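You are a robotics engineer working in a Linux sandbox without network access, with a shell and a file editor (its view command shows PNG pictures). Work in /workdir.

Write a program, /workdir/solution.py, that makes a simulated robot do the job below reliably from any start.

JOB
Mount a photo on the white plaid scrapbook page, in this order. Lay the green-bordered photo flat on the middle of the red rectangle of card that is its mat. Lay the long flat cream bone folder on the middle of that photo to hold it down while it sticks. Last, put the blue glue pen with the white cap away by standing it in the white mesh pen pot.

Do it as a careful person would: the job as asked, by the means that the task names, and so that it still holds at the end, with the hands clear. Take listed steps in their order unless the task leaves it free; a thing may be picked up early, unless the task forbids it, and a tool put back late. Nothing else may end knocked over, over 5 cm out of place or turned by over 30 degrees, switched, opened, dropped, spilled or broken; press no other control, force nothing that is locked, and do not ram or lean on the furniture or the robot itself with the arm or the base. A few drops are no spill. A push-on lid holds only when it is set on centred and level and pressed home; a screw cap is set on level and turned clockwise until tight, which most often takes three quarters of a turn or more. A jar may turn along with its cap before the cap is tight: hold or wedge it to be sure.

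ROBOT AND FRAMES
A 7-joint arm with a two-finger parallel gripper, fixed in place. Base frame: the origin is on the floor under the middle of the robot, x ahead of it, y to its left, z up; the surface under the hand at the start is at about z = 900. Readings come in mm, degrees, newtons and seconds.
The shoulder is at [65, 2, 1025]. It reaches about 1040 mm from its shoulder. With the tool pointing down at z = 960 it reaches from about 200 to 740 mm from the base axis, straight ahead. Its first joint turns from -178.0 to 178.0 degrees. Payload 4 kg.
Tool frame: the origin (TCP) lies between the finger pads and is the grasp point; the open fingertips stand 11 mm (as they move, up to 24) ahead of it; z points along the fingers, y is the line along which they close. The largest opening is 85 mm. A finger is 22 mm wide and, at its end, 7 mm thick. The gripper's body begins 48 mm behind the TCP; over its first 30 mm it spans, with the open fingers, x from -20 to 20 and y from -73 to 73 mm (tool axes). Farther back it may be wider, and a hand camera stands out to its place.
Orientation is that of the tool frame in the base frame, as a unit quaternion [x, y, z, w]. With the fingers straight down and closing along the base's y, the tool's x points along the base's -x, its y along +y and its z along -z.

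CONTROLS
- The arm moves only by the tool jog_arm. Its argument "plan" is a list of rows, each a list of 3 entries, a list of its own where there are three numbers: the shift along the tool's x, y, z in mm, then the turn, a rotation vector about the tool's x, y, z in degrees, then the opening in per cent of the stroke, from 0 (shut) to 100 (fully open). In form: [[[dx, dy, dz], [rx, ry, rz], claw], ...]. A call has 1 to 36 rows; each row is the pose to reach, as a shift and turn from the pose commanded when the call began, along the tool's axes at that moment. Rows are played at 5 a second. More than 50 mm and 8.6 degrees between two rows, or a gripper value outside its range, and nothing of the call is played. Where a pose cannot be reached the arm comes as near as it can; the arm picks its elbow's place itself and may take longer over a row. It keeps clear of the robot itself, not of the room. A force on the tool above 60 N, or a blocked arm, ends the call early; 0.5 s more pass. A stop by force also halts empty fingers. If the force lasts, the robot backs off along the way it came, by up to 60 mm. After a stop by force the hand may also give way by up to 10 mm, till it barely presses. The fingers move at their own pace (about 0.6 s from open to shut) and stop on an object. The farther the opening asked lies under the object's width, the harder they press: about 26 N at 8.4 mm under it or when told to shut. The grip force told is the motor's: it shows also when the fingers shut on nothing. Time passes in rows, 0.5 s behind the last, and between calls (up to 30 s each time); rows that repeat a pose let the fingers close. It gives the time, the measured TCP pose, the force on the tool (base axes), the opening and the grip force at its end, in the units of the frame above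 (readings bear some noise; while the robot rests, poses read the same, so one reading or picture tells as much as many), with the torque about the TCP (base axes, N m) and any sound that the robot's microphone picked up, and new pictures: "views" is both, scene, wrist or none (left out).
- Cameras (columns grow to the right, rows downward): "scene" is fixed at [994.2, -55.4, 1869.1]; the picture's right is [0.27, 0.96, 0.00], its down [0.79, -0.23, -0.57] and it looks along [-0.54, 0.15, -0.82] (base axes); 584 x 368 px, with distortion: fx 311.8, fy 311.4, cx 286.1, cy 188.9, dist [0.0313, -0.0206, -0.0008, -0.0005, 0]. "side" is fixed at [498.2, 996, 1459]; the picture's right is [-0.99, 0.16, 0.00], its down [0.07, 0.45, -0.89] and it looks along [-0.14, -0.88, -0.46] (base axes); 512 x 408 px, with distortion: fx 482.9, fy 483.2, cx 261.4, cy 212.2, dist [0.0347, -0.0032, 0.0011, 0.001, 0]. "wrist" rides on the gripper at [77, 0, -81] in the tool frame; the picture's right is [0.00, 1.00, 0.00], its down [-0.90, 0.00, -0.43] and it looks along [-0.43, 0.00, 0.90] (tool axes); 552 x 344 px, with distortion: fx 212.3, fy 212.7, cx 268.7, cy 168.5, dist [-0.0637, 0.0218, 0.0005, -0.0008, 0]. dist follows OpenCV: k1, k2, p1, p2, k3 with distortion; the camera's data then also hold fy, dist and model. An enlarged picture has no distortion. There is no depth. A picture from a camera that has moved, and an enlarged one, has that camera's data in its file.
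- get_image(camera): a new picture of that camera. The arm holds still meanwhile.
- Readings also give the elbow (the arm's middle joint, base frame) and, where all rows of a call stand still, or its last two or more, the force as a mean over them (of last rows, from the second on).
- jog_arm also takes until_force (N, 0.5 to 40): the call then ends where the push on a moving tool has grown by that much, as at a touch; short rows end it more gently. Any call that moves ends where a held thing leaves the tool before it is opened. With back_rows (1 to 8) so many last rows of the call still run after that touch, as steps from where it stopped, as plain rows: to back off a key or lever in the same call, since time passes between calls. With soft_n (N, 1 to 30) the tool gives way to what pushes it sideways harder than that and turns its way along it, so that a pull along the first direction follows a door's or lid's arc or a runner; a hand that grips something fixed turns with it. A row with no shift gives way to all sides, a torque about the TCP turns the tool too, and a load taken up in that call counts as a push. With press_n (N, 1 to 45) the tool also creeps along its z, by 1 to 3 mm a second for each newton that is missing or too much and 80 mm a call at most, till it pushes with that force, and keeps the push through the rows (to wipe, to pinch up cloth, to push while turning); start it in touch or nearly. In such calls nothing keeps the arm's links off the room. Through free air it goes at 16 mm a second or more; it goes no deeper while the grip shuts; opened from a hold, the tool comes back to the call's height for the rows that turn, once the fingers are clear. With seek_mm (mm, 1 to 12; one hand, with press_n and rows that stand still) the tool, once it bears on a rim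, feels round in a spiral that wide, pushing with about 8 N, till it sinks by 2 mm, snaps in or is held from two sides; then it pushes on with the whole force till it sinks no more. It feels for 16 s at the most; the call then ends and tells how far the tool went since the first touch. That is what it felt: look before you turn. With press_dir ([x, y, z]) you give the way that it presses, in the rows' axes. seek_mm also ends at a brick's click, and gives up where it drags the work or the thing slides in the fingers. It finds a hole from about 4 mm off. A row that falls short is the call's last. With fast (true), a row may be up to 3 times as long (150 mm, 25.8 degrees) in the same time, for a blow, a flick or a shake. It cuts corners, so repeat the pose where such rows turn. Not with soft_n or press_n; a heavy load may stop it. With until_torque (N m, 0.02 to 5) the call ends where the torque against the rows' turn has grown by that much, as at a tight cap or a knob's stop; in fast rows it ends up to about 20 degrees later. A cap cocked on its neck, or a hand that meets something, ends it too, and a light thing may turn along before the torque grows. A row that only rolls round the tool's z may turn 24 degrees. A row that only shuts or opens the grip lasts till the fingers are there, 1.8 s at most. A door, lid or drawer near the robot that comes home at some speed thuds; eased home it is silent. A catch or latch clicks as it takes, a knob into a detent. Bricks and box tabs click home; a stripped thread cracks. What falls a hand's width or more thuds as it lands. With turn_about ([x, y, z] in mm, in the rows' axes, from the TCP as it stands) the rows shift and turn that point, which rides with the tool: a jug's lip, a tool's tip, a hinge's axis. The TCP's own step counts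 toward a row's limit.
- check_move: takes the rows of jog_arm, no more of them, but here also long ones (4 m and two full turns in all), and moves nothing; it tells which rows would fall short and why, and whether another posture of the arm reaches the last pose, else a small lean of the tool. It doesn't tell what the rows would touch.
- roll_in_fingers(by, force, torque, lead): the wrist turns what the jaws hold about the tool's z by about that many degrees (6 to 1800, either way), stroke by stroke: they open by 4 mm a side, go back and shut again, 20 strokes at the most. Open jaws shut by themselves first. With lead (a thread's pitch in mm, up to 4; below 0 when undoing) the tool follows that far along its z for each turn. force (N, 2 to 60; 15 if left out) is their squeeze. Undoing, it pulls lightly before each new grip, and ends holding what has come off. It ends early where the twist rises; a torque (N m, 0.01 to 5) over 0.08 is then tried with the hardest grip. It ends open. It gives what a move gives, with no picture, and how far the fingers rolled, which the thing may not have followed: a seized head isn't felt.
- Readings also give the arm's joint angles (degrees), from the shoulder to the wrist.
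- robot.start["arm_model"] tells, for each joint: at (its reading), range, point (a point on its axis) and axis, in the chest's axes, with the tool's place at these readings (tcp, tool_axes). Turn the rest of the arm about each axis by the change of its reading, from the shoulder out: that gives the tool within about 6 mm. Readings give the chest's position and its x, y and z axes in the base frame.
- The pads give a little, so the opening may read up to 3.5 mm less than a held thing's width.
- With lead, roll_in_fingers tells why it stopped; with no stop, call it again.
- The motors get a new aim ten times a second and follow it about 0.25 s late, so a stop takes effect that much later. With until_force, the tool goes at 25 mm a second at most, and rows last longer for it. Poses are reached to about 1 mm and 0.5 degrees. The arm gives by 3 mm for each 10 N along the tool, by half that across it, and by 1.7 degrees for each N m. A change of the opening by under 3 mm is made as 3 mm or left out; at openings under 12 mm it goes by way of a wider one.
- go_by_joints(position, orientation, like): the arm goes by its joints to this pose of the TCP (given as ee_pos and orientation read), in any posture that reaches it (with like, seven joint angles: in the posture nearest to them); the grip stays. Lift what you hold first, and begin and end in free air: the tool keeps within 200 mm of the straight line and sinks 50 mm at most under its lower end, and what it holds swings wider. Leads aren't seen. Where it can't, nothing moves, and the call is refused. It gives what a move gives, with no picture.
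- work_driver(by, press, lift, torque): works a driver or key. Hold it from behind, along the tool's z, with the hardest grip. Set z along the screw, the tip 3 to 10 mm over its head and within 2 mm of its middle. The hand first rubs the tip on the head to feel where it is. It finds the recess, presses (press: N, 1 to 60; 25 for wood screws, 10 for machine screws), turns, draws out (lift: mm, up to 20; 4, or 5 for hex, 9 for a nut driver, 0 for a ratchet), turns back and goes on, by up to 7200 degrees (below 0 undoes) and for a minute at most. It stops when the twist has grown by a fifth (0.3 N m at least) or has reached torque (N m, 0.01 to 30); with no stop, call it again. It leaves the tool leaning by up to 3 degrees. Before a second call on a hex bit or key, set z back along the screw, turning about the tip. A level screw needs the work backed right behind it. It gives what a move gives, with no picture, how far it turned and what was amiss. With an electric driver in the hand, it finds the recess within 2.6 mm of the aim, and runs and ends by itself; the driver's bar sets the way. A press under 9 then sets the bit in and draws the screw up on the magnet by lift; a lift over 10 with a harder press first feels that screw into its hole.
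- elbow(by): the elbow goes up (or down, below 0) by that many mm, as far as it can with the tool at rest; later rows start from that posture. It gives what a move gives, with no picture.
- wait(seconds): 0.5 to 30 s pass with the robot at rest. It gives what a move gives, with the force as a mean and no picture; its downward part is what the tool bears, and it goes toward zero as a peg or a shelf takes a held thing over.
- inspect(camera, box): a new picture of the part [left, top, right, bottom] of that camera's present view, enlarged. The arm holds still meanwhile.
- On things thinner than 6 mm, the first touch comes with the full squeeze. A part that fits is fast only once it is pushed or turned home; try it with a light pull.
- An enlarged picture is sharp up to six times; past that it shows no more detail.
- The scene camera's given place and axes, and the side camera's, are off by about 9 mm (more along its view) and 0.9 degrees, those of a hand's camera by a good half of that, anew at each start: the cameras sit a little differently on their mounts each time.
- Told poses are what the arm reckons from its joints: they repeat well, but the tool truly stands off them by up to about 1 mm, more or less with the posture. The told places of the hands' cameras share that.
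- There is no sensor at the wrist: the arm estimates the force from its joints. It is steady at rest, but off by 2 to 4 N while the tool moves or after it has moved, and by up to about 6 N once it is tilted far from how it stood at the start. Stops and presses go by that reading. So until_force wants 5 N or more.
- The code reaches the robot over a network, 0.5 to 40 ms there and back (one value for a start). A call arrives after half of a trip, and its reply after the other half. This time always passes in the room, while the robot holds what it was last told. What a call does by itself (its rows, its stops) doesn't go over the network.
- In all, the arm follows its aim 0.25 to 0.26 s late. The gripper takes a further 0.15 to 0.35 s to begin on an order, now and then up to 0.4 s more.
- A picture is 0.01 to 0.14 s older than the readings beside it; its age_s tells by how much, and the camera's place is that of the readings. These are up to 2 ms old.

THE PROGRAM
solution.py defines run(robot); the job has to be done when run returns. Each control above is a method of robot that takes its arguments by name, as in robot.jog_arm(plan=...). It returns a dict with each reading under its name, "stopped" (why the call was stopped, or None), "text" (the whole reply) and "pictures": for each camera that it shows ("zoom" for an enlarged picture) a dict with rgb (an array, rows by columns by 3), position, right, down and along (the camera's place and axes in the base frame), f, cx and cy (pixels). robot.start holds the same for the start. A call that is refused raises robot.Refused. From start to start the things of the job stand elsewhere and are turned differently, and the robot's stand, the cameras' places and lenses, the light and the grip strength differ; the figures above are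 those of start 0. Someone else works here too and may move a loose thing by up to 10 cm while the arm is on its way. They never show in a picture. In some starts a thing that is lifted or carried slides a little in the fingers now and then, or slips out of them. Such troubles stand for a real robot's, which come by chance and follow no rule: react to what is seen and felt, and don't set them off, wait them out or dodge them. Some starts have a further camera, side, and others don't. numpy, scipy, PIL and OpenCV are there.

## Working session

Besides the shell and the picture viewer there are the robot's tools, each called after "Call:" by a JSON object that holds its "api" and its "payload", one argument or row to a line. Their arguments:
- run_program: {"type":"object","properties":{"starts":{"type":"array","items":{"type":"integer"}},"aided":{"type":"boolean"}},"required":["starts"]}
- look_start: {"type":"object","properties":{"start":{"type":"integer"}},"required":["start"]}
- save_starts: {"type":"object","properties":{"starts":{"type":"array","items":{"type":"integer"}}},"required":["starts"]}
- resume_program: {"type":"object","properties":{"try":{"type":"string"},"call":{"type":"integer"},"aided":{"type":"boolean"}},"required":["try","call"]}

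Start 0 reads:
time_s: 0.0
ee_pos: [374.4, 38.0, 1188.7]
orientation: [0.002, 1.0, 0.001, -0.001]
contact_force: [0.0, 0.0, 0.0]
ft_torque: [0.0, 0.0, 0.0]
gripper_width: 85.1
grasp_force: 0.0
joint angles: [112.2, -22.2, 73.4, 81.0, 21.9, 104.6, 145.5]
elbow: [127.0, -138.2, 1417.1]
chest position: [-0.0, 0.1, 1024.9]
chest axes: [[1.0, -0.0002, 0.0], [0.0002, 1.0, 0.0], [0.0, 0.0, 1.0]]
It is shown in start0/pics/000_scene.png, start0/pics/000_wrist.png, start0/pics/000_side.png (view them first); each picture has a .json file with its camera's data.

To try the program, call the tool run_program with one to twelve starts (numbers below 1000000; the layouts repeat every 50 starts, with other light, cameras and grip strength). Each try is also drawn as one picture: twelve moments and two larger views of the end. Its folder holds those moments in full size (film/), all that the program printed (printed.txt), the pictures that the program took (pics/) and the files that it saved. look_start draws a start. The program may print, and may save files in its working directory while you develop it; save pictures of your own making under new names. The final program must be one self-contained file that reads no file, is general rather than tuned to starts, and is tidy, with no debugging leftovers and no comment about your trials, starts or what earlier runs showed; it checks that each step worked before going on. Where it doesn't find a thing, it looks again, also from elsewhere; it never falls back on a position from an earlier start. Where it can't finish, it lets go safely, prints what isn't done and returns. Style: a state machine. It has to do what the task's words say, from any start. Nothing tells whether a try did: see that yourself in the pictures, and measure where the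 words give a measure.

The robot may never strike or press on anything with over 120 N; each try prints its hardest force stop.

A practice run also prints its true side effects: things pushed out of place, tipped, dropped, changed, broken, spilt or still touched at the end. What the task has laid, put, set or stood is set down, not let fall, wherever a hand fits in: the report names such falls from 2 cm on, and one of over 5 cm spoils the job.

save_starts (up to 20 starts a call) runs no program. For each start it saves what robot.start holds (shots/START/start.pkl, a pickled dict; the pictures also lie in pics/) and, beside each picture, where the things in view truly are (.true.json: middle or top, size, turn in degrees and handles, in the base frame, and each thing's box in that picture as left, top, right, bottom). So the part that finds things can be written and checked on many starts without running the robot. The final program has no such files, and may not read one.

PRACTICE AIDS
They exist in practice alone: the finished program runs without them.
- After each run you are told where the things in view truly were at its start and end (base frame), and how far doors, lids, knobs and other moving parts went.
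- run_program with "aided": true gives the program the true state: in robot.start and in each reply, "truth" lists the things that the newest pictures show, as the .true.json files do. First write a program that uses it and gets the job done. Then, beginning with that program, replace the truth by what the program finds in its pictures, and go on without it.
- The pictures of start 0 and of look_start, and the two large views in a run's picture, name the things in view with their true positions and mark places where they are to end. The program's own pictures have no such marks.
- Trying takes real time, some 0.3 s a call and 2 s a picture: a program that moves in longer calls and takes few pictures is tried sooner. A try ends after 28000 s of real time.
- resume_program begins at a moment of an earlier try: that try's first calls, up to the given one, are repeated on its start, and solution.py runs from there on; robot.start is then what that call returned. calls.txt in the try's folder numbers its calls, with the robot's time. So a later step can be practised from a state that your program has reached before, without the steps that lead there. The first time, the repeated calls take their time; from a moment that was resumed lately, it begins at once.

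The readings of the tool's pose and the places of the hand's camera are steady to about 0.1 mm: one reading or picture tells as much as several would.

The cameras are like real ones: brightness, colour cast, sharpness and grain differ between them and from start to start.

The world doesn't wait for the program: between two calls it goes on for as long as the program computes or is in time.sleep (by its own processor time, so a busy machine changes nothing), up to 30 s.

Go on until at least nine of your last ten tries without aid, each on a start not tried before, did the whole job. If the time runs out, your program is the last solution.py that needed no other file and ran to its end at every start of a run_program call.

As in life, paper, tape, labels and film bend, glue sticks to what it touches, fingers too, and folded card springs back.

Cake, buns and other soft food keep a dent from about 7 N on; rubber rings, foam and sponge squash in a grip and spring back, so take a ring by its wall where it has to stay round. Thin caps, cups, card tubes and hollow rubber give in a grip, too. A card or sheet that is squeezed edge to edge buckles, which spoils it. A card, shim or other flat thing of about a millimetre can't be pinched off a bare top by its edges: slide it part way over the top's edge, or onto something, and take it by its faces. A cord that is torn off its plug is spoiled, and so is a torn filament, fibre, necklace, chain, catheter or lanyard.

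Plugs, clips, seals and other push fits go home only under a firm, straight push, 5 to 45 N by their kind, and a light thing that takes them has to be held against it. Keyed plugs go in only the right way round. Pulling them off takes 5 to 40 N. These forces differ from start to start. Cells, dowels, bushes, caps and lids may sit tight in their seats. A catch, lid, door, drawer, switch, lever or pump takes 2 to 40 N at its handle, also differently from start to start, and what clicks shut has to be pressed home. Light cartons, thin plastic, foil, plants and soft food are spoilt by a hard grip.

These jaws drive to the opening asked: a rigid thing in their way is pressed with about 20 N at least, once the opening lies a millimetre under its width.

```bash
cd /workdir; ls -laR . | head -50; for f in start0/pics/*.json; do echo $f; cat $f; echo; done; nproc; python3 -c "import cv2, numpy, scipy; print(cv2.__version__, numpy.__version__, scipy.__version__)"; python3 --version
```

```text
.:
total 16
drwxr-xr-x  4 agent agent 4096 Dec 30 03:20 .
drwxr-xr-x 22 root  root  4096 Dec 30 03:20 ..
drwxr-xr-x  2 agent agent 4096 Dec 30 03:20 pics
drwxr-xr-x  3 agent agent 4096 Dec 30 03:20 start0

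./pics:
total 8
drwxr-xr-x 2 agent agent 4096 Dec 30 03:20 .
drwxr-xr-x 4 agent agent 4096 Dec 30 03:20 ..

./start0:
total 12
drwxr-xr-x 3 agent agent 4096 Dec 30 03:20 .
drwxr-xr-x 4 agent agent 4096 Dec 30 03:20 ..
drwxr-xr-x 2 agent agent 4096 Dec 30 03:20 pics

./start0/pics:
total 960
drwxr-xr-x 2 agent agent   4096 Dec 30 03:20 .
drwxr-xr-x 3 agent agent   4096 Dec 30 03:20 ..
-rw-r--r-- 1 agent agent    273 Jan  1  1970 000_scene.json
-rw-r--r-- 1 agent agent 329746 Jan  1  1970 000_scene.png
-rw-r--r-- 1 agent agent    273 Jan  1  1970 000_side.json
-rw-r--r-- 1 agent agent 313949 Jan  1  1970 000_side.png
-rw-r--r-- 1 agent agent    269 Jan  1  1970 000_wrist.json
-rw-r--r-- 1 agent agent 313131 Jan  1  1970 000_wrist.png
start0/pics/000_scene.json
{"position": [994.2, -55.4, 1869.1], "right": [0.274, 0.9617, 0.0], "down": [0.7934, -0.2261, -0.5652], "along": [-0.5435, 0.1549, -0.825], "f": 311.8, "cx": 286.1, "cy": 188.9, "fy": 311.4, "dist": [0.0313, -0.0206, -0.0008, -0.0005, 0], "model": "radial", "age_s": 0.027}
start0/pics/000_side.json
{"position": [498.2, 996.0, 1459.0], "right": [-0.9877, 0.1564, 0.0], "down": [0.0714, 0.4508, -0.8898], "along": [-0.1391, -0.8788, -0.4564], "f": 482.9, "cx": 261.4, "cy": 212.2, "fy": 483.2, "dist": [0.0347, -0.0032, 0.0011, 0.001, 0], "model": "radial", "age_s": 0.035}
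start0/pics/000_wrist.json
{"position": [297.6, 38.8, 1269.9], "right": [0.004, 1.0, 0.002], "down": [0.9041, -0.0044, 0.4272], "along": [0.4272, 0.0001, -0.9041], "f": 212.3, "cx": 268.7, "cy": 168.5, "fy": 212.7, "dist": [-0.0637, 0.0218, 0.0005, -0.0008, 0], "model": "radial", "age_s": 0.025}
2
4.12.0 2.3.5 1.16.1
Python 3.13.15
```

View /workdir/start0/pics/000_scene.png

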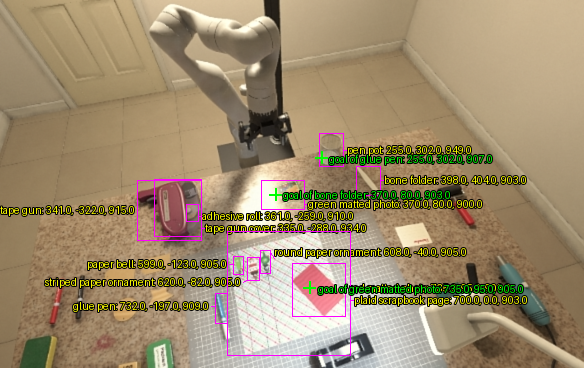

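View /workdir/start0/pics/000_wrist.png

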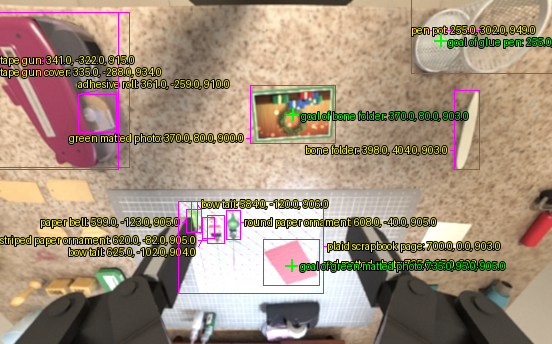

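View /workdir/start0/pics/000_side.png

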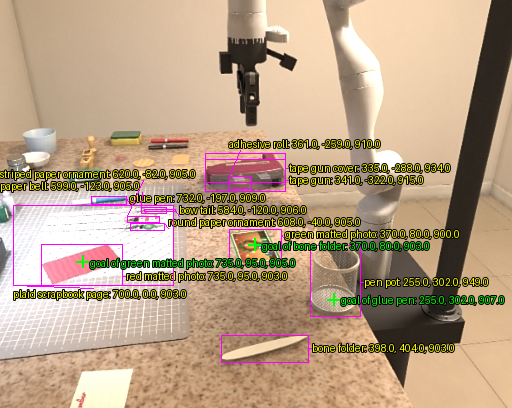

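Call:
{"api": "save_starts", "payload": {
  "starts": [0,1,2,3,4,5,6,7,8,9,10,11,12,13,14,15,16,17,18,19]
}}

```text
shots/0: start.pkl, pics/000_scene.true.json, pics/000_wrist.true.json, pics/000_side.true.json
shots/1: start.pkl, pics/000_scene.true.json, pics/000_wrist.true.json, pics/000_side.true.json
shots/2: start.pkl, pics/000_scene.true.json, pics/000_wrist.true.json, pics/000_side.true.json
shots/3: start.pkl, pics/000_scene.true.json, pics/000_wrist.true.json, pics/000_side.true.json
shots/4: start.pkl, pics/000_scene.true.json, pics/000_wrist.true.json, pics/000_side.true.json
shots/5: start.pkl, pics/000_scene.true.json, pics/000_wrist.true.json, pics/000_side.true.json
shots/6: start.pkl, pics/000_scene.true.json, pics/000_wrist.true.json, pics/000_side.true.json
shots/7: start.pkl, pics/000_scene.true.json, pics/000_wrist.true.json, pics/000_side.true.json
shots/8: start.pkl, pics/000_scene.true.json, pics/000_wrist.true.json, pics/000_side.true.json
shots/9: start.pkl, pics/000_scene.true.json, pics/000_wrist.true.json, pics/000_side.true.json
shots/10: start.pkl, pics/000_scene.true.json, pics/000_wrist.true.json, pics/000_side.true.json
shots/11: start.pkl, pics/000_scene.true.json, pics/000_wrist.true.json, pics/000_side.true.json
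shots/12: start.pkl, pics/000_scene.true.json, pics/000_wrist.true.json, pics/000_side.true.json
shots/13: start.pkl, pics/000_scene.true.json, pics/000_wrist.true.json, pics/000_side.true.json
shots/14: start.pkl, pics/000_scene.true.json, pics/000_wrist.true.json, pics/000_side.true.json
shots/15: start.pkl, pics/000_scene.true.json, pics/000_wrist.true.json, pics/000_side.true.json
shots/16: start.pkl, pics/000_scene.true.json, pics/000_wrist.true.json, pics/000_side.true.json
shots/17: start.pkl, pics/000_scene.true.json, pics/000_wrist.true.json, pics/000_side.true.json
shots/18: start.pkl, pics/000_scene.true.json, pics/000_wrist.true.json, pics/000_side.true.json
shots/19: start.pkl, pics/000_scene.true.json, pics/000_wrist.true.json, pics/000_side.true.json
```

```bash
cd /workdir; ls shots/0 shots/0/pics; cat shots/0/pics/000_scene.true.json; echo; python3 -c "
import pickle
d=pickle.load(open('shots/0/start.pkl','rb'))
for k,v in d.items():
    if k=='pictures':
        for c,p in v.items():
            print(c,{a:(b if a!='rgb' else b.shape) for a,b in p.items()})
    else: print(k,repr(v))
"
```

```text
shots/0:
pics
start.pkl

shots/0/pics:
000_scene.json
000_scene.png
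000_scene.true.json
000_side.json
000_side.png
000_side.true.json
000_wrist.json
000_wrist.png
000_wrist.true.json
{"time_s": 0.0, "things": [{"name": "green matted photo", "centre": [370.0, 80.0, 900.0], "corners": [[419.0, 13.0, 900.0], [410.0, 153.0, 900.0], [321.0, 147.0, 900.0], [330.0, 7.0, 900.0]], "top_z": 900.0, "own_corners": [[321.0, 147.0, 900.0], [330.0, 7.0, 900.0], [419.0, 13.0, 900.0], [410.0, 153.0, 900.0]], "lies_open": 1.0, "box": [261, 180, 304, 209]}, {"name": "red matted photo", "centre": [735.0, 95.0, 903.0], "corners": [[817.0, 86.0, 903.0], [778.0, 166.0, 903.0], [652.0, 104.0, 903.0], [692.0, 24.0, 903.0]], "top_z": 903.0, "own_corners": [[692.0, 24.0, 903.0], [817.0, 86.0, 903.0], [778.0, 166.0, 903.0], [652.0, 104.0, 903.0]], "lies_open": 1.0, "box": [292, 263, 345, 316]}, {"name": "bone folder", "centre": [398.0, 404.0, 903.0], "size": [150.0, 22.0, 6.0], "yaw": -169.0, "tilt": 0, "foot_top_z": [900.0, 906.0], "box": [356, 166, 380, 195]}, {"name": "glue pen", "centre": [732.0, -197.0, 909.0], "size": [14.0, 13.0, 121.0], "yaw": -84.0, "tilt": 90, "foot_top_z": [902.0, 916.0], "box": [215, 293, 227, 323]}, {"name": "pen pot", "centre": [255.0, 302.0, 949.0], "size": [80.0, 80.0, 98.0], "yaw": 65.0, "tilt": 0, "foot_top_z": [900.0, 998.0], "box": [319, 133, 343, 166]}, {"name": "round paper ornament", "centre": [608.0, -40.0, 905.0], "size": [80.0, 31.0, 4.0], "yaw": 0.0, "tilt": 0, "foot_top_z": [903.0, 907.0], "box": [260, 250, 270, 273]}, {"name": "bow tail", "centre": [584.0, -120.0, 906.0], "corners": [[623.0, -124.0, 905.0], [623.0, -124.0, 905.0], [545.0, -124.0, 904.0], [545.0, -124.0, 904.0]], "top_z": 907.0}, {"name": "paper bell", "centre": [599.0, -123.0, 905.0], "size": [57.0, 31.0, 4.0], "yaw": 0.0, "tilt": 0, "foot_top_z": [903.0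, 907.0], "box": [233, 256, 243, 274]}, {"name": "striped paper ornament", "centre": [620.0, -82.0, 905.0], "size": [77.0, 36.0, 4.0], "yaw": 1.0, "tilt": 0, "foot_top_z": [903.0, 907.0], "box": [247, 257, 259, 280]}, {"name": "bow tail", "centre": [625.0, -102.0, 904.0], "corners": [[646.0, -101.0, 904.0], [653.0, -84.0, 904.0], [588.0, -105.0, 904.0], [588.0, -105.0, 904.0]], "top_z": 904.0}, {"name": "adhesive roll", "centre": [361.0, -259.0, 910.0], "size": [62.0, 62.0, 13.0], "yaw": 0.0, "tilt": 0, "foot_top_z": [904.0, 916.0], "box": [186, 204, 198, 221]}, {"name": "tape gun cover", "centre": [335.0, -288.0, 934.0], "handles": [[329.0, -364.0, 934.0]], "moves": "turns", "axis": [-1.0, -0.04, 0.0], "pivot": [294.0, -219.0, 933.0], "now": -0.0, "shut_open": [0.0, 120.0], "box": [154, 179, 201, 236]}, {"name": "plaid scrapbook page", "centre": [700.0, 0.0, 903.0], "corners": [[852.0, -153.0, 903.0], [852.0, 152.0, 903.0], [548.0, 152.0, 903.0], [547.0, -152.0, 903.0]], "top_z": 903.0, "own_corners": [[547.0, -152.0, 903.0], [852.0, -153.0, 903.0], [852.0, 152.0, 903.0], [548.0, 152.0, 903.0]], "lies_open": 1.0, "box": [227, 231, 350, 355]}, {"name": "tape gun", "centre": [341.0, -322.0, 915.0], "size": [228.0, 211.0, 31.0], "yaw": 0.0, "tilt": 0, "foot_top_z": [900.0, 931.0], "box": [137, 180, 201, 240]}]}
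stopped None
text 'time_s: 0.0\nee_pos: [374.4, 38.0, 1188.7]\norientation: [0.002, 1.0, 0.001, -0.001]\ncontact_force: [0.0, 0.0, 0.0]\nft_torque: [0.0, 0.0, 0.0]\ngripper_width: 85.1\ngrasp_force: 0.0\njoint angles: [112.2, -22.2, 73.4, 81.0, 21.9, 104.6, 145.5]\nelbow: [127.0, -138.2, 1417.1]\nchest position: [-0.0, 0.1, 1024.9]\nchest axes: [[1.0, -0.0002, 0.0], [0.0002, 1.0, 0.0], [0.0, 0.0, 1.0]]'
time_s 0.0
ee_pos [374.4, 38.0, 1188.7]
orientation [0.002, 1.0, 0.001, -0.001]
contact_force [0.0, 0.0, 0.0]
ft_torque [0.0, 0.0, 0.0]
gripper_width 85.1
grasp_force 0.0
joint angles [112.2, -22.2, 73.4, 81.0, 21.9, 104.6, 145.5]
elbow [127.0, -138.2, 1417.1]
chest position [-0.0, 0.1, 1024.9]
chest axes [[1.0, -0.0002, 0.0], [0.0002, 1.0, 0.0], [0.0, 0.0, 1.0]]
scene {'position': array([ 994.2,  -55.4, 1869.1]), 'right': array([0.274 , 0.9617, 0.    ]), 'down': array([ 0.7934, -0.2261, -0.5652]), 'along': array([-0.5435,  0.1549, -0.825 ]), 'f': 311.8, 'cx': 286.1, 'cy': 188.9, 'fy': 311.4, 'dist': array([ 0.0313, -0.0206, -0.0008, -0.0005,  0.    ]), 'model': 'radial', 'age_s': 0.027, 'rgb': (368, 584, 3)}
wrist {'position': array([ 297.6,   38.8, 1269.9]), 'right': array([0.004, 1.   , 0.002]), 'down': array([ 0.9041, -0.0044,  0.4272]), 'along': array([ 4.272e-01,  1.000e-04, -9.041e-01]), 'f': 212.3, 'cx': 268.7, 'cy': 168.5, 'fy': 212.7, 'dist': array([-0.0637,  0.0218,  0.0005, -0.0008,  0.    ]), 'model': 'radial', 'age_s': 0.025, 'rgb': (344, 552, 3)}
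side {'position': array([ 498.2,  996. , 1459. ]), 'right': array([-0.9877,  0.1564,  0.    ]), 'down': array([ 0.0714,  0.4508, -0.8898]), 'along': array([-0.1391, -0.8788, -0.4564]), 'f': 482.9, 'cx': 261.4, 'cy': 212.2, 'fy': 483.2, 'dist': array([ 0.0347, -0.0032,  0.0011,  0.001 ,  0.    ]), 'model': 'radial', 'age_s': 0.035, 'rgb': (408, 512, 3)}
arm_model {'at': [112.24, -22.25, 73.4, 80.95, 21.89, 104.63, 145.54], 'range': [[-175.0, 175.0], [-126.0, 126.0], [-175.0, 175.0], [2.0, 145.0], [-175.0, 175.0], [-117.0, 117.0], [-175.0, 175.0]], 'point': [[60.0, 0.0, -128.4], [65.0, 2.0, 0.0], [101.0, -69.3, 194.7], [127.3, -138.5, 391.7], [290.2, -20.4, 446.7], [374.8, 37.5, 473.4], [374.5, 37.9, 305.9]], 'axis': [[0.0, 0.0, 1.0], [-0.9256, -0.3784, 0.0], [-0.1433, 0.3505, -0.9256], [-0.6001, 0.7129, 0.3628], [-0.7998, -0.5447, -0.2524], [-0.5634, 0.8262, 0.0022], [0.0014, -0.0017, 1.0]], 'slides': [False, False, False, False, False, False, False], 'tcp': [374.3, 38.1, 163.9], 'tool_axes': [[-1.0, 0.003, 0.0014], [0.003, 1.0, 0.0017], [-0.0014, 0.0017, -1.0]]}
```

```bash
cd /workdir; cat > tab.py <<'E'
import json,pickle,sys,glob,os
import numpy as np
for s in sorted(int(x) for x in os.listdir('shots')):
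    d=pickle.load(open(f'shots/{s}/start.pkl','rb'))
    T={}
    for f in glob.glob(f'shots/{s}/pics/*.true.json'):
        for t in json.load(open(f))['things']: T[t['name']]=t
    print(s,list(d['pictures']),d['ee_pos'],d['orientation'],'chest',d['chest position'], 'scene',d['pictures']['scene']['position'])
    for n in ['green matted photo','red matted photo','plaid scrapbook page','bone folder','glue pen','pen pot','tape gun']:
        t=T.get(n)
        if not t: print('   ',n,'MISSING'); continue
        if 'own_corners' in t:
            c=np.array(t['own_corners']); a=c[1]-c[0]; b=c[2]-c[1]
            print('   ',n,t['centre'],round(np.linalg.norm(a)),round(np.linalg.norm(b)),round(np.degrees(np.arctan2(a[1],a[0]))),t['top_z'])
        else: print('   ',n,t['centre'],t['size'],t['yaw'],t['tilt'],t['foot_top_z'])
    print('    others',[n for n in T if n not in ['green matted photo','red matted photo','plaid scrapbook page','bone folder','glue pen','pen pot','tape gun','round paper ornament','bow tail','paper bell','striped paper ornament','adhesive roll','tape gun cover']])
E
python3 tab.py
```

```text
0 ['scene', 'wrist', 'side'] [374.4, 38.0, 1188.7] [0.002, 1.0, 0.001, -0.001] chest [-0.0, 0.1, 1024.9] scene [ 994.2  -55.4 1869.1]
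    green matted photo [370.0, 80.0, 900.0] 140 89 -86 900.0
    red matted photo [735.0, 95.0, 903.0] 140 89 26 903.0
    plaid scrapbook page [700.0, 0.0, 903.0] 305 305 0 903.0
    bone folder [398.0, 404.0, 903.0] [150.0, 22.0, 6.0] -169.0 0 [900.0, 906.0]
    glue pen [732.0, -197.0, 909.0] [14.0, 13.0, 121.0] -84.0 90 [902.0, 916.0]
    pen pot [255.0, 302.0, 949.0] [80.0, 80.0, 98.0] 65.0 0 [900.0, 998.0]
    tape gun [341.0, -322.0, 915.0] [228.0, 211.0, 31.0] 0.0 0 [900.0, 931.0]
    others []
1 ['scene', 'wrist', 'side'] [374.2, 40.7, 1189.2] [0.0, 1.0, 0.0, 0.0] chest [-0.0, 0.3, 1024.8] scene [1000.8   43.7 1835.7]
    green matted photo [320.0, 80.0, 900.0] 140 89 -86 900.0
    red matted photo [685.0, 95.0, 903.0] 140 89 26 903.0
    plaid scrapbook page [650.0, 0.0, 903.0] 305 304 0 903.0
    bone folder [333.0, 300.0, 903.0] [150.0, 22.0, 6.0] 88.0 0 [900.0, 906.0]
    glue pen [682.0, -197.0, 909.0] [14.0, 13.0, 121.0] -84.0 90 [902.0, 916.0]
    pen pot [238.0, 279.0, 949.0] [80.0, 80.0, 98.0] -77.0 0 [900.0, 998.0]
    tape gun MISSING
    others ['hanging twine']
2 ['scene', 'wrist', 'side'] [278.8, 253.0, 1213.6] [0.0, 1.0, 0.0, 0.0] chest [-0.1, 0.1, 1024.6] scene [ 439.2  725.5 1774.6]
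    green matted photo [370.0, -20.0, 900.0] 140 89 -86 900.0
    red matted photo [735.0, -5.0, 903.0] 140 89 26 903.0
    plaid scrapbook page MISSING
    bone folder [300.0, 239.0, 903.0] [150.0, 22.0, 6.0] -89.0 0 [900.0, 906.0]
    glue pen [732.0, -297.0, 909.0] [14.0, 13.0, 121.0] -84.0 90 [902.0, 916.0]
    pen pot [379.0, 295.0, 949.0] [80.0, 80.0, 98.0] -64.0 0 [900.0, 998.0]
    tape gun MISSING
    others []
3 ['scene', 'wrist', 'side'] [311.1, 211.8, 1240.7] [0.0, 1.0, 0.0, 0.0] chest [0.2, -0.1, 1025.0] scene [1005.3 -224.6 1822. ]
    green matted photo [320.0, -20.0, 900.0] 140 89 -86 900.0
    red matted photo [685.0, -5.0, 903.0] 140 89 26 903.0
    plaid scrapbook page MISSING
    bone folder [303.0, 244.0, 903.0] [150.0, 22.0, 6.0] 47.0 0 [900.0, 906.0]
    glue pen [682.0, -297.0, 909.0] [14.0, 13.0, 121.0] -84.0 90 [902.0, 916.0]
    pen pot [239.0, 390.0, 949.0] [80.0, 80.0, 98.0] 104.0 0 [900.0, 998.0]
    tape gun MISSING
    others []
4 ['scene', 'wrist', 'side'] [330.8, -179.8, 1214.3] [-0.001, 1.0, -0.001, 0.001] chest [0.1, -0.2, 1024.8] scene [ 971.3  396.3 1799.5]
    green matted photo [320.0, -20.0, 900.0] 140 89 -86 900.0
    red matted photo [685.0, -5.0, 903.0] 140 89 26 903.0
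    plaid scrapbook page MISSING
    bone folder [178.0, 34.0, 903.0] [150.0, 22.0, 6.0] -86.0 0 [900.0, 906.0]
    glue pen [682.0, -297.0, 909.0] [14.0, 13.0, 121.0] -84.0 90 [902.0, 916.0]
    pen pot [306.0, 186.0, 949.0] [80.0, 80.0, 98.0] -11.0 0 [900.0, 998.0]
    tape gun [291.0, -422.0, 915.0] [228.0, 211.0, 31.0] 0.0 0 [900.0, 931.0]
    others ['tape gun roller', 'tape gun trigger']
5 ['scene', 'wrist', 'side'] [367.1, -83.0, 1189.1] [0.0, 1.0, 0.001, 0.0] chest [-0.1, 0.0, 1024.8] scene [ -80.9  651.  1715.1]
    green matted photo [370.0, 30.0, 900.0] 140 89 -86 900.0
    red matted photo [735.0, 45.0, 903.0] 140 89 26 903.0
    plaid scrapbook page [700.0, -50.0, 903.0] 305 304 0 903.0
    bone folder [265.0, 273.0, 903.0] [150.0, 22.0, 6.0] 40.0 0 [900.0, 906.0]
    glue pen [732.0, -247.0, 909.0] [14.0, 13.0, 121.0] -84.0 90 [902.0, 916.0]
    pen pot [431.0, 334.0, 949.0] [80.0, 80.0, 98.0] 162.0 0 [900.0, 998.0]
    tape gun [342.0, -372.0, 915.0] [228.0, 211.0, 31.0] 0.0 0 [900.0, 931.0]
    others ['tape gun trigger']
6 ['scene', 'wrist', 'side'] [206.9, 314.0, 1189.0] [0.001, 1.0, 0.0, 0.0] chest [0.0, 0.1, 1024.8] scene [ 947.1  750.8 1615.9]
    green matted photo [320.0, 30.0, 900.0] 140 89 -86 900.0
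    red matted photo [685.0, 45.0, 903.0] 140 89 26 903.0
    plaid scrapbook page MISSING
    bone folder [366.0, 301.0, 903.0] [150.0, 22.0, 6.0] 26.0 0 [900.0, 906.0]
    glue pen [682.0, -247.0, 909.0] [14.0, 13.0, 121.0] -84.0 90 [902.0, 916.0]
    pen pot [342.0, 496.0, 949.0] [80.0, 80.0, 98.0] -123.0 0 [900.0, 998.0]
    tape gun MISSING
    others []
7 ['scene', 'wrist', 'side'] [369.3, 72.2, 1189.1] [0.0, 1.0, 0.0, 0.0] chest [-0.1, -0.0, 1024.8] scene [ 923.9 -274.6 1842. ]
    green matted photo [320.0, 30.0, 900.0] 140 89 -86 900.0
    red matted photo [685.0, 45.0, 903.0] 140 89 26 903.0
    plaid scrapbook page [650.0, -50.0, 903.0] 305 305 0 903.0
    bone folder [232.0, 230.0, 903.0] [150.0, 22.0, 6.0] -29.0 0 [900.0, 906.0]
    glue pen [682.0, -247.0, 909.0] [14.0, 13.0, 121.0] -84.0 90 [902.0, 916.0]
    pen pot [213.0, 492.0, 949.0] [80.0, 80.0, 98.0] -171.0 0 [900.0, 998.0]
    tape gun MISSING
    others []
8 ['scene', 'wrist', 'side'] [356.6, -120.2, 1189.2] [0.0, 1.0, 0.0, 0.0] chest [-0.1, 0.0, 1024.9] scene [ 591.5  743.1 1803.6]
    green matted photo [320.0, 30.0, 900.0] 140 89 -86 900.0
    red matted photo [685.0, 45.0, 903.0] 140 89 26 903.0
    plaid scrapbook page [650.0, -50.0, 903.0] 305 305 0 903.0
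    bone folder [223.0, 197.0, 903.0] [150.0, 22.0, 6.0] 147.0 0 [900.0, 906.0]
    glue pen [682.0, -247.0, 909.0] [14.0, 13.0, 121.0] -84.0 90 [902.0, 916.0]
    pen pot [267.0, 422.0, 949.0] [80.0, 80.0, 98.0] -28.0 0 [900.0, 998.0]
    tape gun [291.0, -372.0, 915.0] [228.0, 211.0, 31.0] 0.0 0 [900.0, 931.0]
    others ['tape gun roller', 'tape gun trigger']
9 ['scene', 'wrist', 'side'] [376.2, -7.3, 1188.9] [0.0, 1.0, 0.001, 0.0] chest [-0.1, -0.0, 1024.7] scene [1110.6   91.6 1751.2]
    green matted photo [320.0, 30.0, 900.0] 140 89 -86 900.0
    red matted photo [685.0, 45.0, 903.0] 140 89 26 903.0
    plaid scrapbook page [650.0, -50.0, 903.0] 305 305 0 903.0
    bone folder [285.0, 199.0, 903.0] [150.0, 22.0, 6.0] 23.0 0 [900.0, 906.0]
    glue pen [682.0, -247.0, 909.0] [14.0, 13.0, 121.0] -84.0 90 [902.0, 916.0]
    pen pot [248.0, 410.0, 949.0] [80.0, 80.0, 98.0] -122.0 0 [900.0, 998.0]
    tape gun MISSING
    others ['hanging twine']
10 ['scene', 'wrist', 'side'] [160.1, 340.2, 1189.0] [-0.001, 1.0, 0.0, 0.0] chest [-0.0, -0.0, 1025.0] scene [1087.6  -35.5 1752.5]
    green matted photo [370.0, 180.0, 900.0] 140 88 -86 900.0
    red matted photo [735.0, 195.0, 903.0] 140 89 26 903.0
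    plaid scrapbook page MISSING
    bone folder [221.0, 440.0, 903.0] [150.0, 22.0, 6.0] -90.0 0 [900.0, 906.0]
    glue pen [732.0, -97.0, 909.0] [14.0, 13.0, 121.0] -84.0 90 [902.0, 916.0]
    pen pot [358.0, 509.0, 949.0] [80.0, 80.0, 98.0] 23.0 0 [900.0, 998.0]
    tape gun MISSING
    others []
11 ['scene', 'wrist', 'side'] [200.3, 318.2, 1189.0] [-0.001, 1.0, 0.0, 0.0] chest [0.0, 0.1, 1024.9] scene [1043.6 -152.4 1770.1]
    green matted photo [320.0, 30.0, 900.0] 140 89 -86 900.0
    red matted photo [685.0, 45.0, 903.0] 140 89 26 903.0
    plaid scrapbook page MISSING
    bone folder [225.0, 179.0, 903.0] [150.0, 22.0, 6.0] 75.0 0 [900.0, 906.0]
    glue pen [682.0, -247.0, 909.0] [14.0, 13.0, 121.0] -84.0 90 [902.0, 916.0]
    pen pot [233.0, 395.0, 949.0] [80.0, 80.0, 98.0] -117.0 0 [900.0, 998.0]
    tape gun MISSING
    others []
12 ['scene', 'wrist', 'side'] [366.7, 84.9, 1189.0] [-0.001, 1.0, 0.0, 0.001] chest [0.0, -0.0, 1024.8] scene [1000.1 -693.6 2029.8]
    green matted photo [370.0, 30.0, 900.0] 140 89 -86 900.0
    red matted photo [735.0, 45.0, 903.0] 140 89 26 903.0
    plaid scrapbook page MISSING
    bone folder [267.0, 316.0, 903.0] [150.0, 22.0, 6.0] 92.0 0 [900.0, 906.0]
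    glue pen [732.0, -247.0, 909.0] [14.0, 13.0, 121.0] -84.0 90 [902.0, 916.0]
    pen pot [358.0, 324.0, 949.0] [80.0, 80.0, 98.0] -49.0 0 [900.0, 998.0]
    tape gun MISSING
    others []
13 ['scene', 'wrist', 'side'] [356.0, -122.0, 1189.2] [-0.001, 1.0, 0.0, 0.001] chest [-0.1, 0.3, 1024.7] scene [1005.6  153.  1844.5]
    green matted photo [320.0, -20.0, 900.0] 140 89 -86 900.0
    red matted photo [685.0, -5.0, 903.0] 140 89 26 903.0
    plaid scrapbook page [650.0, -100.0, 903.0] 305 305 0 903.0
    bone folder [208.0, 99.0, 903.0] [150.0, 22.0, 6.0] 55.0 0 [900.0, 906.0]
    glue pen [682.0, -297.0, 909.0] [14.0, 13.0, 121.0] -84.0 90 [902.0, 916.0]
    pen pot [386.0, 257.0, 949.0] [80.0, 80.0, 98.0] -110.0 0 [900.0, 998.0]
    tape gun [291.0, -422.0, 915.0] [228.0, 211.0, 31.0] 0.0 0 [900.0, 931.0]
    others ['tape gun roller']
14 ['scene', 'wrist', 'side'] [425.5, 177.9, 1188.8] [0.0, 1.0, 0.0, 0.0] chest [-0.1, 0.1, 1024.6] scene [1048.7  -84.1 1868.8]
    green matted photo [370.0, 30.0, 900.0] 140 89 -86 900.0
    red matted photo [735.0, 45.0, 903.0] 140 89 26 903.0
    plaid scrapbook page MISSING
    bone folder [397.0, 143.0, 903.0] [150.0, 22.0, 6.0] 14.0 0 [900.0, 906.0]
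    glue pen [732.0, -247.0, 909.0] [14.0, 13.0, 121.0] -84.0 90 [902.0, 916.0]
    pen pot [251.0, 483.0, 949.0] [80.0, 80.0, 98.0] 156.0 0 [900.0, 998.0]
    tape gun MISSING
    others ['journaling card']
15 ['scene', 'wrist', 'side'] [366.6, -278.0, 1188.8] [-0.001, 1.0, 0.0, 0.0] chest [-0.1, -0.2, 1024.7] scene [ 104.5  768.  1653.9]
    green matted photo [370.0, -20.0, 900.0] 140 89 -86 900.0
    red matted photo [735.0, -5.0, 903.0] 140 89 26 903.0
    plaid scrapbook page MISSING
    bone folder [397.0, 71.0, 903.0] [150.0, 22.0, 6.0] 180.0 0 [900.0, 906.0]
    glue pen [732.0, -297.0, 909.0] [14.0, 13.0, 121.0] -84.0 90 [902.0, 916.0]
    pen pot [312.0, 247.0, 949.0] [80.0, 80.0, 98.0] -132.0 0 [900.0, 998.0]
    tape gun [341.0, -422.0, 915.0] [228.0, 211.0, 31.0] 0.0 0 [900.0, 931.0]
    others ['tape gun trigger', 'chipboard tag', 'wooden star']
16 ['scene', 'wrist', 'side'] [369.1, -72.6, 1189.1] [0.0, 1.0, 0.0, 0.0] chest [-0.0, -0.0, 1024.8] scene [ 887.1 -244.3 1895. ]
    green matted photo [320.0, -20.0, 900.0] 140 89 -86 900.0
    red matted photo [685.0, -5.0, 903.0] 140 89 26 903.0
    plaid scrapbook page [650.0, -100.0, 903.0] 305 305 0 903.0
    bone folder [239.0, 241.0, 903.0] [150.0, 22.0, 6.0] -95.0 0 [900.0, 906.0]
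    glue pen [682.0, -297.0, 909.0] [14.0, 13.0, 121.0] -84.0 90 [902.0, 916.0]
    pen pot [357.0, 232.0, 949.0] [80.0, 80.0, 98.0] 144.0 0 [900.0, 998.0]
    tape gun [291.0, -422.0, 915.0] [228.0, 211.0, 31.0] 0.0 0 [900.0, 931.0]
    others ['hanging twine']
17 ['scene', 'wrist', 'side'] [367.4, 81.2, 1189.0] [0.001, 1.0, 0.0, 0.0] chest [-0.0, 0.0, 1024.8] scene [ 452.   846.1 1637. ]
    green matted photo [320.0, -20.0, 900.0] 140 89 -86 900.0
    red matted photo [685.0, -5.0, 903.0] 140 89 26 903.0
    plaid scrapbook page [650.0, -100.0, 903.0] 305 305 0 903.0
    bone folder [242.0, 104.0, 903.0] [150.0, 22.0, 6.0] 10.0 0 [900.0, 906.0]
    glue pen [682.0, -297.0, 909.0] [14.0, 13.0, 121.0] -84.0 90 [902.0, 916.0]
    pen pot [224.0, 294.0, 949.0] [80.0, 80.0, 98.0] -1.0 0 [900.0, 998.0]
    tape gun MISSING
    others []
18 ['scene', 'wrist', 'side'] [325.0, 266.0, 1188.9] [0.0, 1.0, 0.0, 0.0] chest [-0.1, -0.1, 1024.8] scene [ 533.8  841.1 1613.2]
    green matted photo [320.0, 30.0, 900.0] 140 89 -86 900.0
    red matted photo [685.0, 45.0, 903.0] 140 89 26 903.0
    plaid scrapbook page MISSING
    bone folder [376.0, 193.0, 903.0] [150.0, 22.0, 6.0] -100.0 0 [900.0, 906.0]
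    glue pen [682.0, -247.0, 909.0] [14.0, 13.0, 121.0] -84.0 90 [902.0, 916.0]
    pen pot [343.0, 390.0, 949.0] [80.0, 80.0, 98.0] 23.0 0 [900.0, 998.0]
    tape gun MISSING
    others ['journaling card']
19 ['scene', 'wrist', 'side'] [205.4, 315.5, 1189.2] [-0.001, 1.0, 0.0, 0.001] chest [0.0, -0.1, 1024.8] scene [1024.1 -306.6 1732.4]
    green matted photo [320.0, 30.0, 900.0] 140 89 -86 900.0
    red matted photo [685.0, 45.0, 903.0] 140 89 26 903.0
    plaid scrapbook page MISSING
    bone folder [302.0, 162.0, 903.0] [150.0, 22.0, 6.0] 29.0 0 [900.0, 906.0]
    glue pen [682.0, -247.0, 909.0] [14.0, 13.0, 121.0] -84.0 90 [902.0, 916.0]
    pen pot [347.0, 422.0, 949.0] [80.0, 80.0, 98.0] -75.0 0 [900.0, 998.0]
    tape gun MISSING
    others []
```

```bash
cd /workdir; mkdir -p v; cat > mont.py <<'E'
import sys,cv2,numpy as np
def mont(files,out,cols=2,scale=1.0):
    ims=[cv2.imread(f) for f in files]
    ims=[cv2.resize(i,None,fx=scale,fy=scale,interpolation=cv2.INTER_CUBIC if scale>1 else cv2.INTER_AREA) for i in ims]
    h=max(i.shape[0] for i in ims); w=max(i.shape[1] for i in ims)
    rows=(len(ims)+cols-1)//cols
    M=np.zeros((rows*h,cols*w,3),np.uint8)
    for k,i in enumerate(ims):
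        M[k//cols*h:k//cols*h+i.shape[0],k%cols*w:k%cols*w+i.shape[1]]=i
        cv2.putText(M,files[k][-32:],(k%cols*w+3,k//cols*h+12),0,0.4,(0,255,255),1)
    cv2.imwrite(out,M)
if __name__=='__main__':
    mont(sys.argv[4:],sys.argv[1],int(sys.argv[2]),float(sys.argv[3]))
E
python3 mont.py v/a.png 3 1 shots/{0,1,2,3,4,5,6,7,8}/pics/000_scene.png; python3 mont.py v/b.png 3 1 shots/{0,1,2,3,4,5,6,7,8}/pics/000_wrist.png
```

```text
(no output)
```

View /workdir/v/a.png

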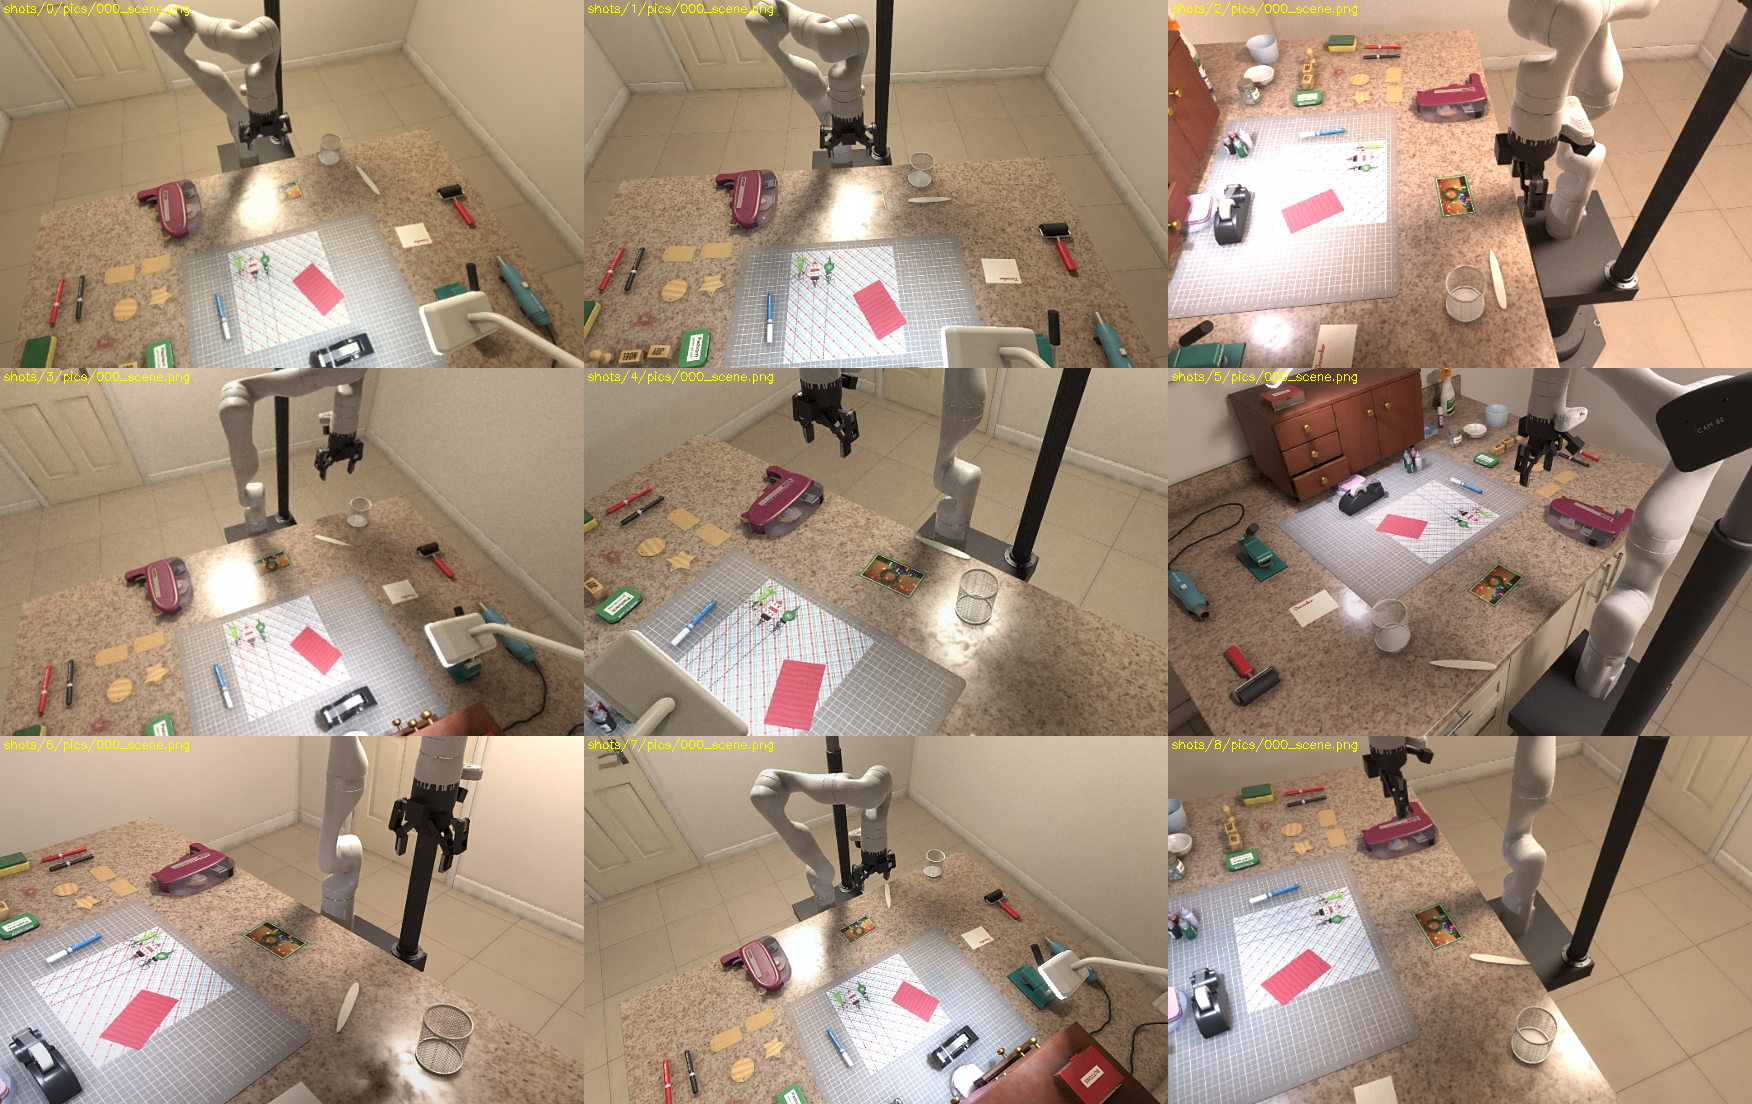

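View /workdir/v/b.png

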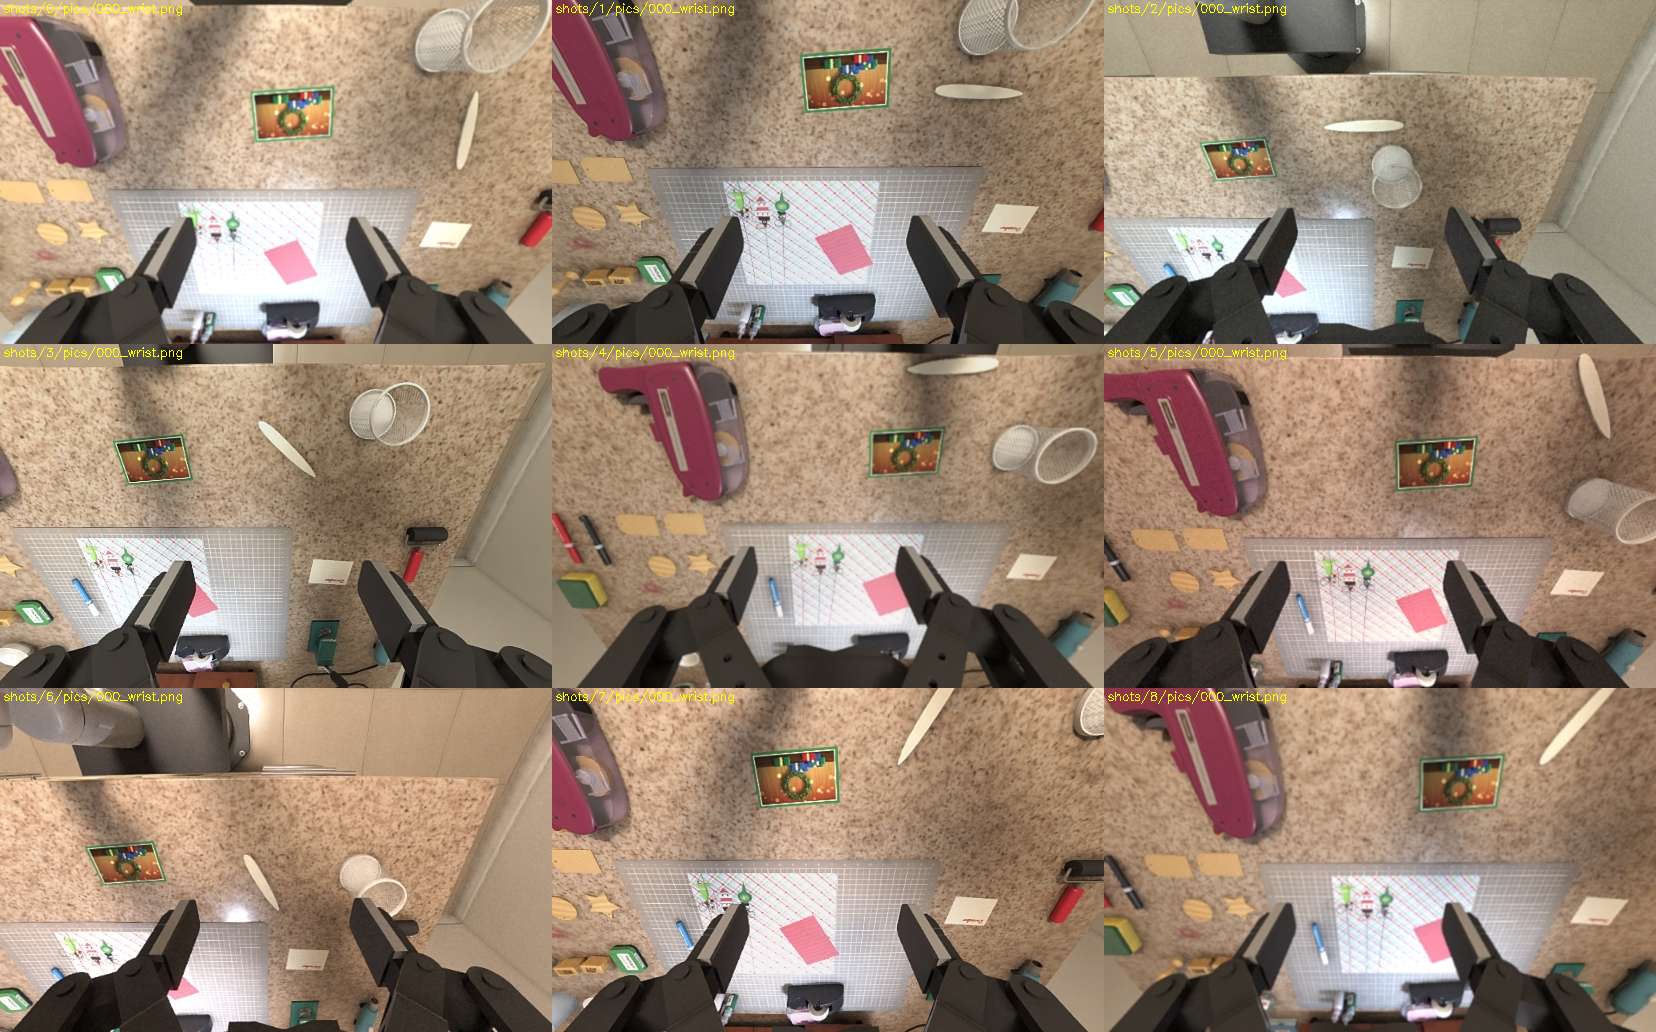

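Call:
{"api": "save_starts", "payload": {
  "starts": [20,21,22,23,24,25,26,27,28,29,30,31,32,33,34,35,36,37,38,39]
}}

```text
shots/20: start.pkl, pics/000_scene.true.json, pics/000_wrist.true.json, pics/000_side.true.json
shots/21: start.pkl, pics/000_scene.true.json, pics/000_wrist.true.json, pics/000_side.true.json
shots/22: start.pkl, pics/000_scene.true.json, pics/000_wrist.true.json, pics/000_side.true.json
shots/23: start.pkl, pics/000_scene.true.json, pics/000_wrist.true.json, pics/000_side.true.json
shots/24: start.pkl, pics/000_scene.true.json, pics/000_wrist.true.json, pics/000_side.true.json
shots/25: start.pkl, pics/000_scene.true.json, pics/000_wrist.true.json, pics/000_side.true.json
shots/26: start.pkl, pics/000_scene.true.json, pics/000_wrist.true.json, pics/000_side.true.json
shots/27: start.pkl, pics/000_scene.true.json, pics/000_wrist.true.json, pics/000_side.true.json
shots/28: start.pkl, pics/000_scene.true.json, pics/000_wrist.true.json, pics/000_side.true.json
shots/29: start.pkl, pics/000_scene.true.json, pics/000_wrist.true.json, pics/000_side.true.json
shots/30: start.pkl, pics/000_scene.true.json, pics/000_wrist.true.json, pics/000_side.true.json
shots/31: start.pkl, pics/000_scene.true.json, pics/000_wrist.true.json, pics/000_side.true.json
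shots/32: start.pkl, pics/000_scene.true.json, pics/000_wrist.true.json, pics/000_side.true.json
shots/33: start.pkl, pics/000_scene.true.json, pics/000_wrist.true.json, pics/000_side.true.json
shots/34: start.pkl, pics/000_scene.true.json, pics/000_wrist.true.json, pics/000_side.true.json
shots/35: start.pkl, pics/000_scene.true.json, pics/000_wrist.true.json, pics/000_side.true.json
shots/36: start.pkl, pics/000_scene.true.json, pics/000_wrist.true.json, pics/000_side.true.json
shots/37: start.pkl, pics/000_scene.true.json, pics/000_wrist.true.json, pics/000_side.true.json
shots/38: start.pkl, pics/000_scene.true.json, pics/000_wrist.true.json, pics/000_side.true.json
shots/39: start.pkl, pics/000_scene.true.json, pics/000_wrist.true.json, pics/000_side.true.json
```

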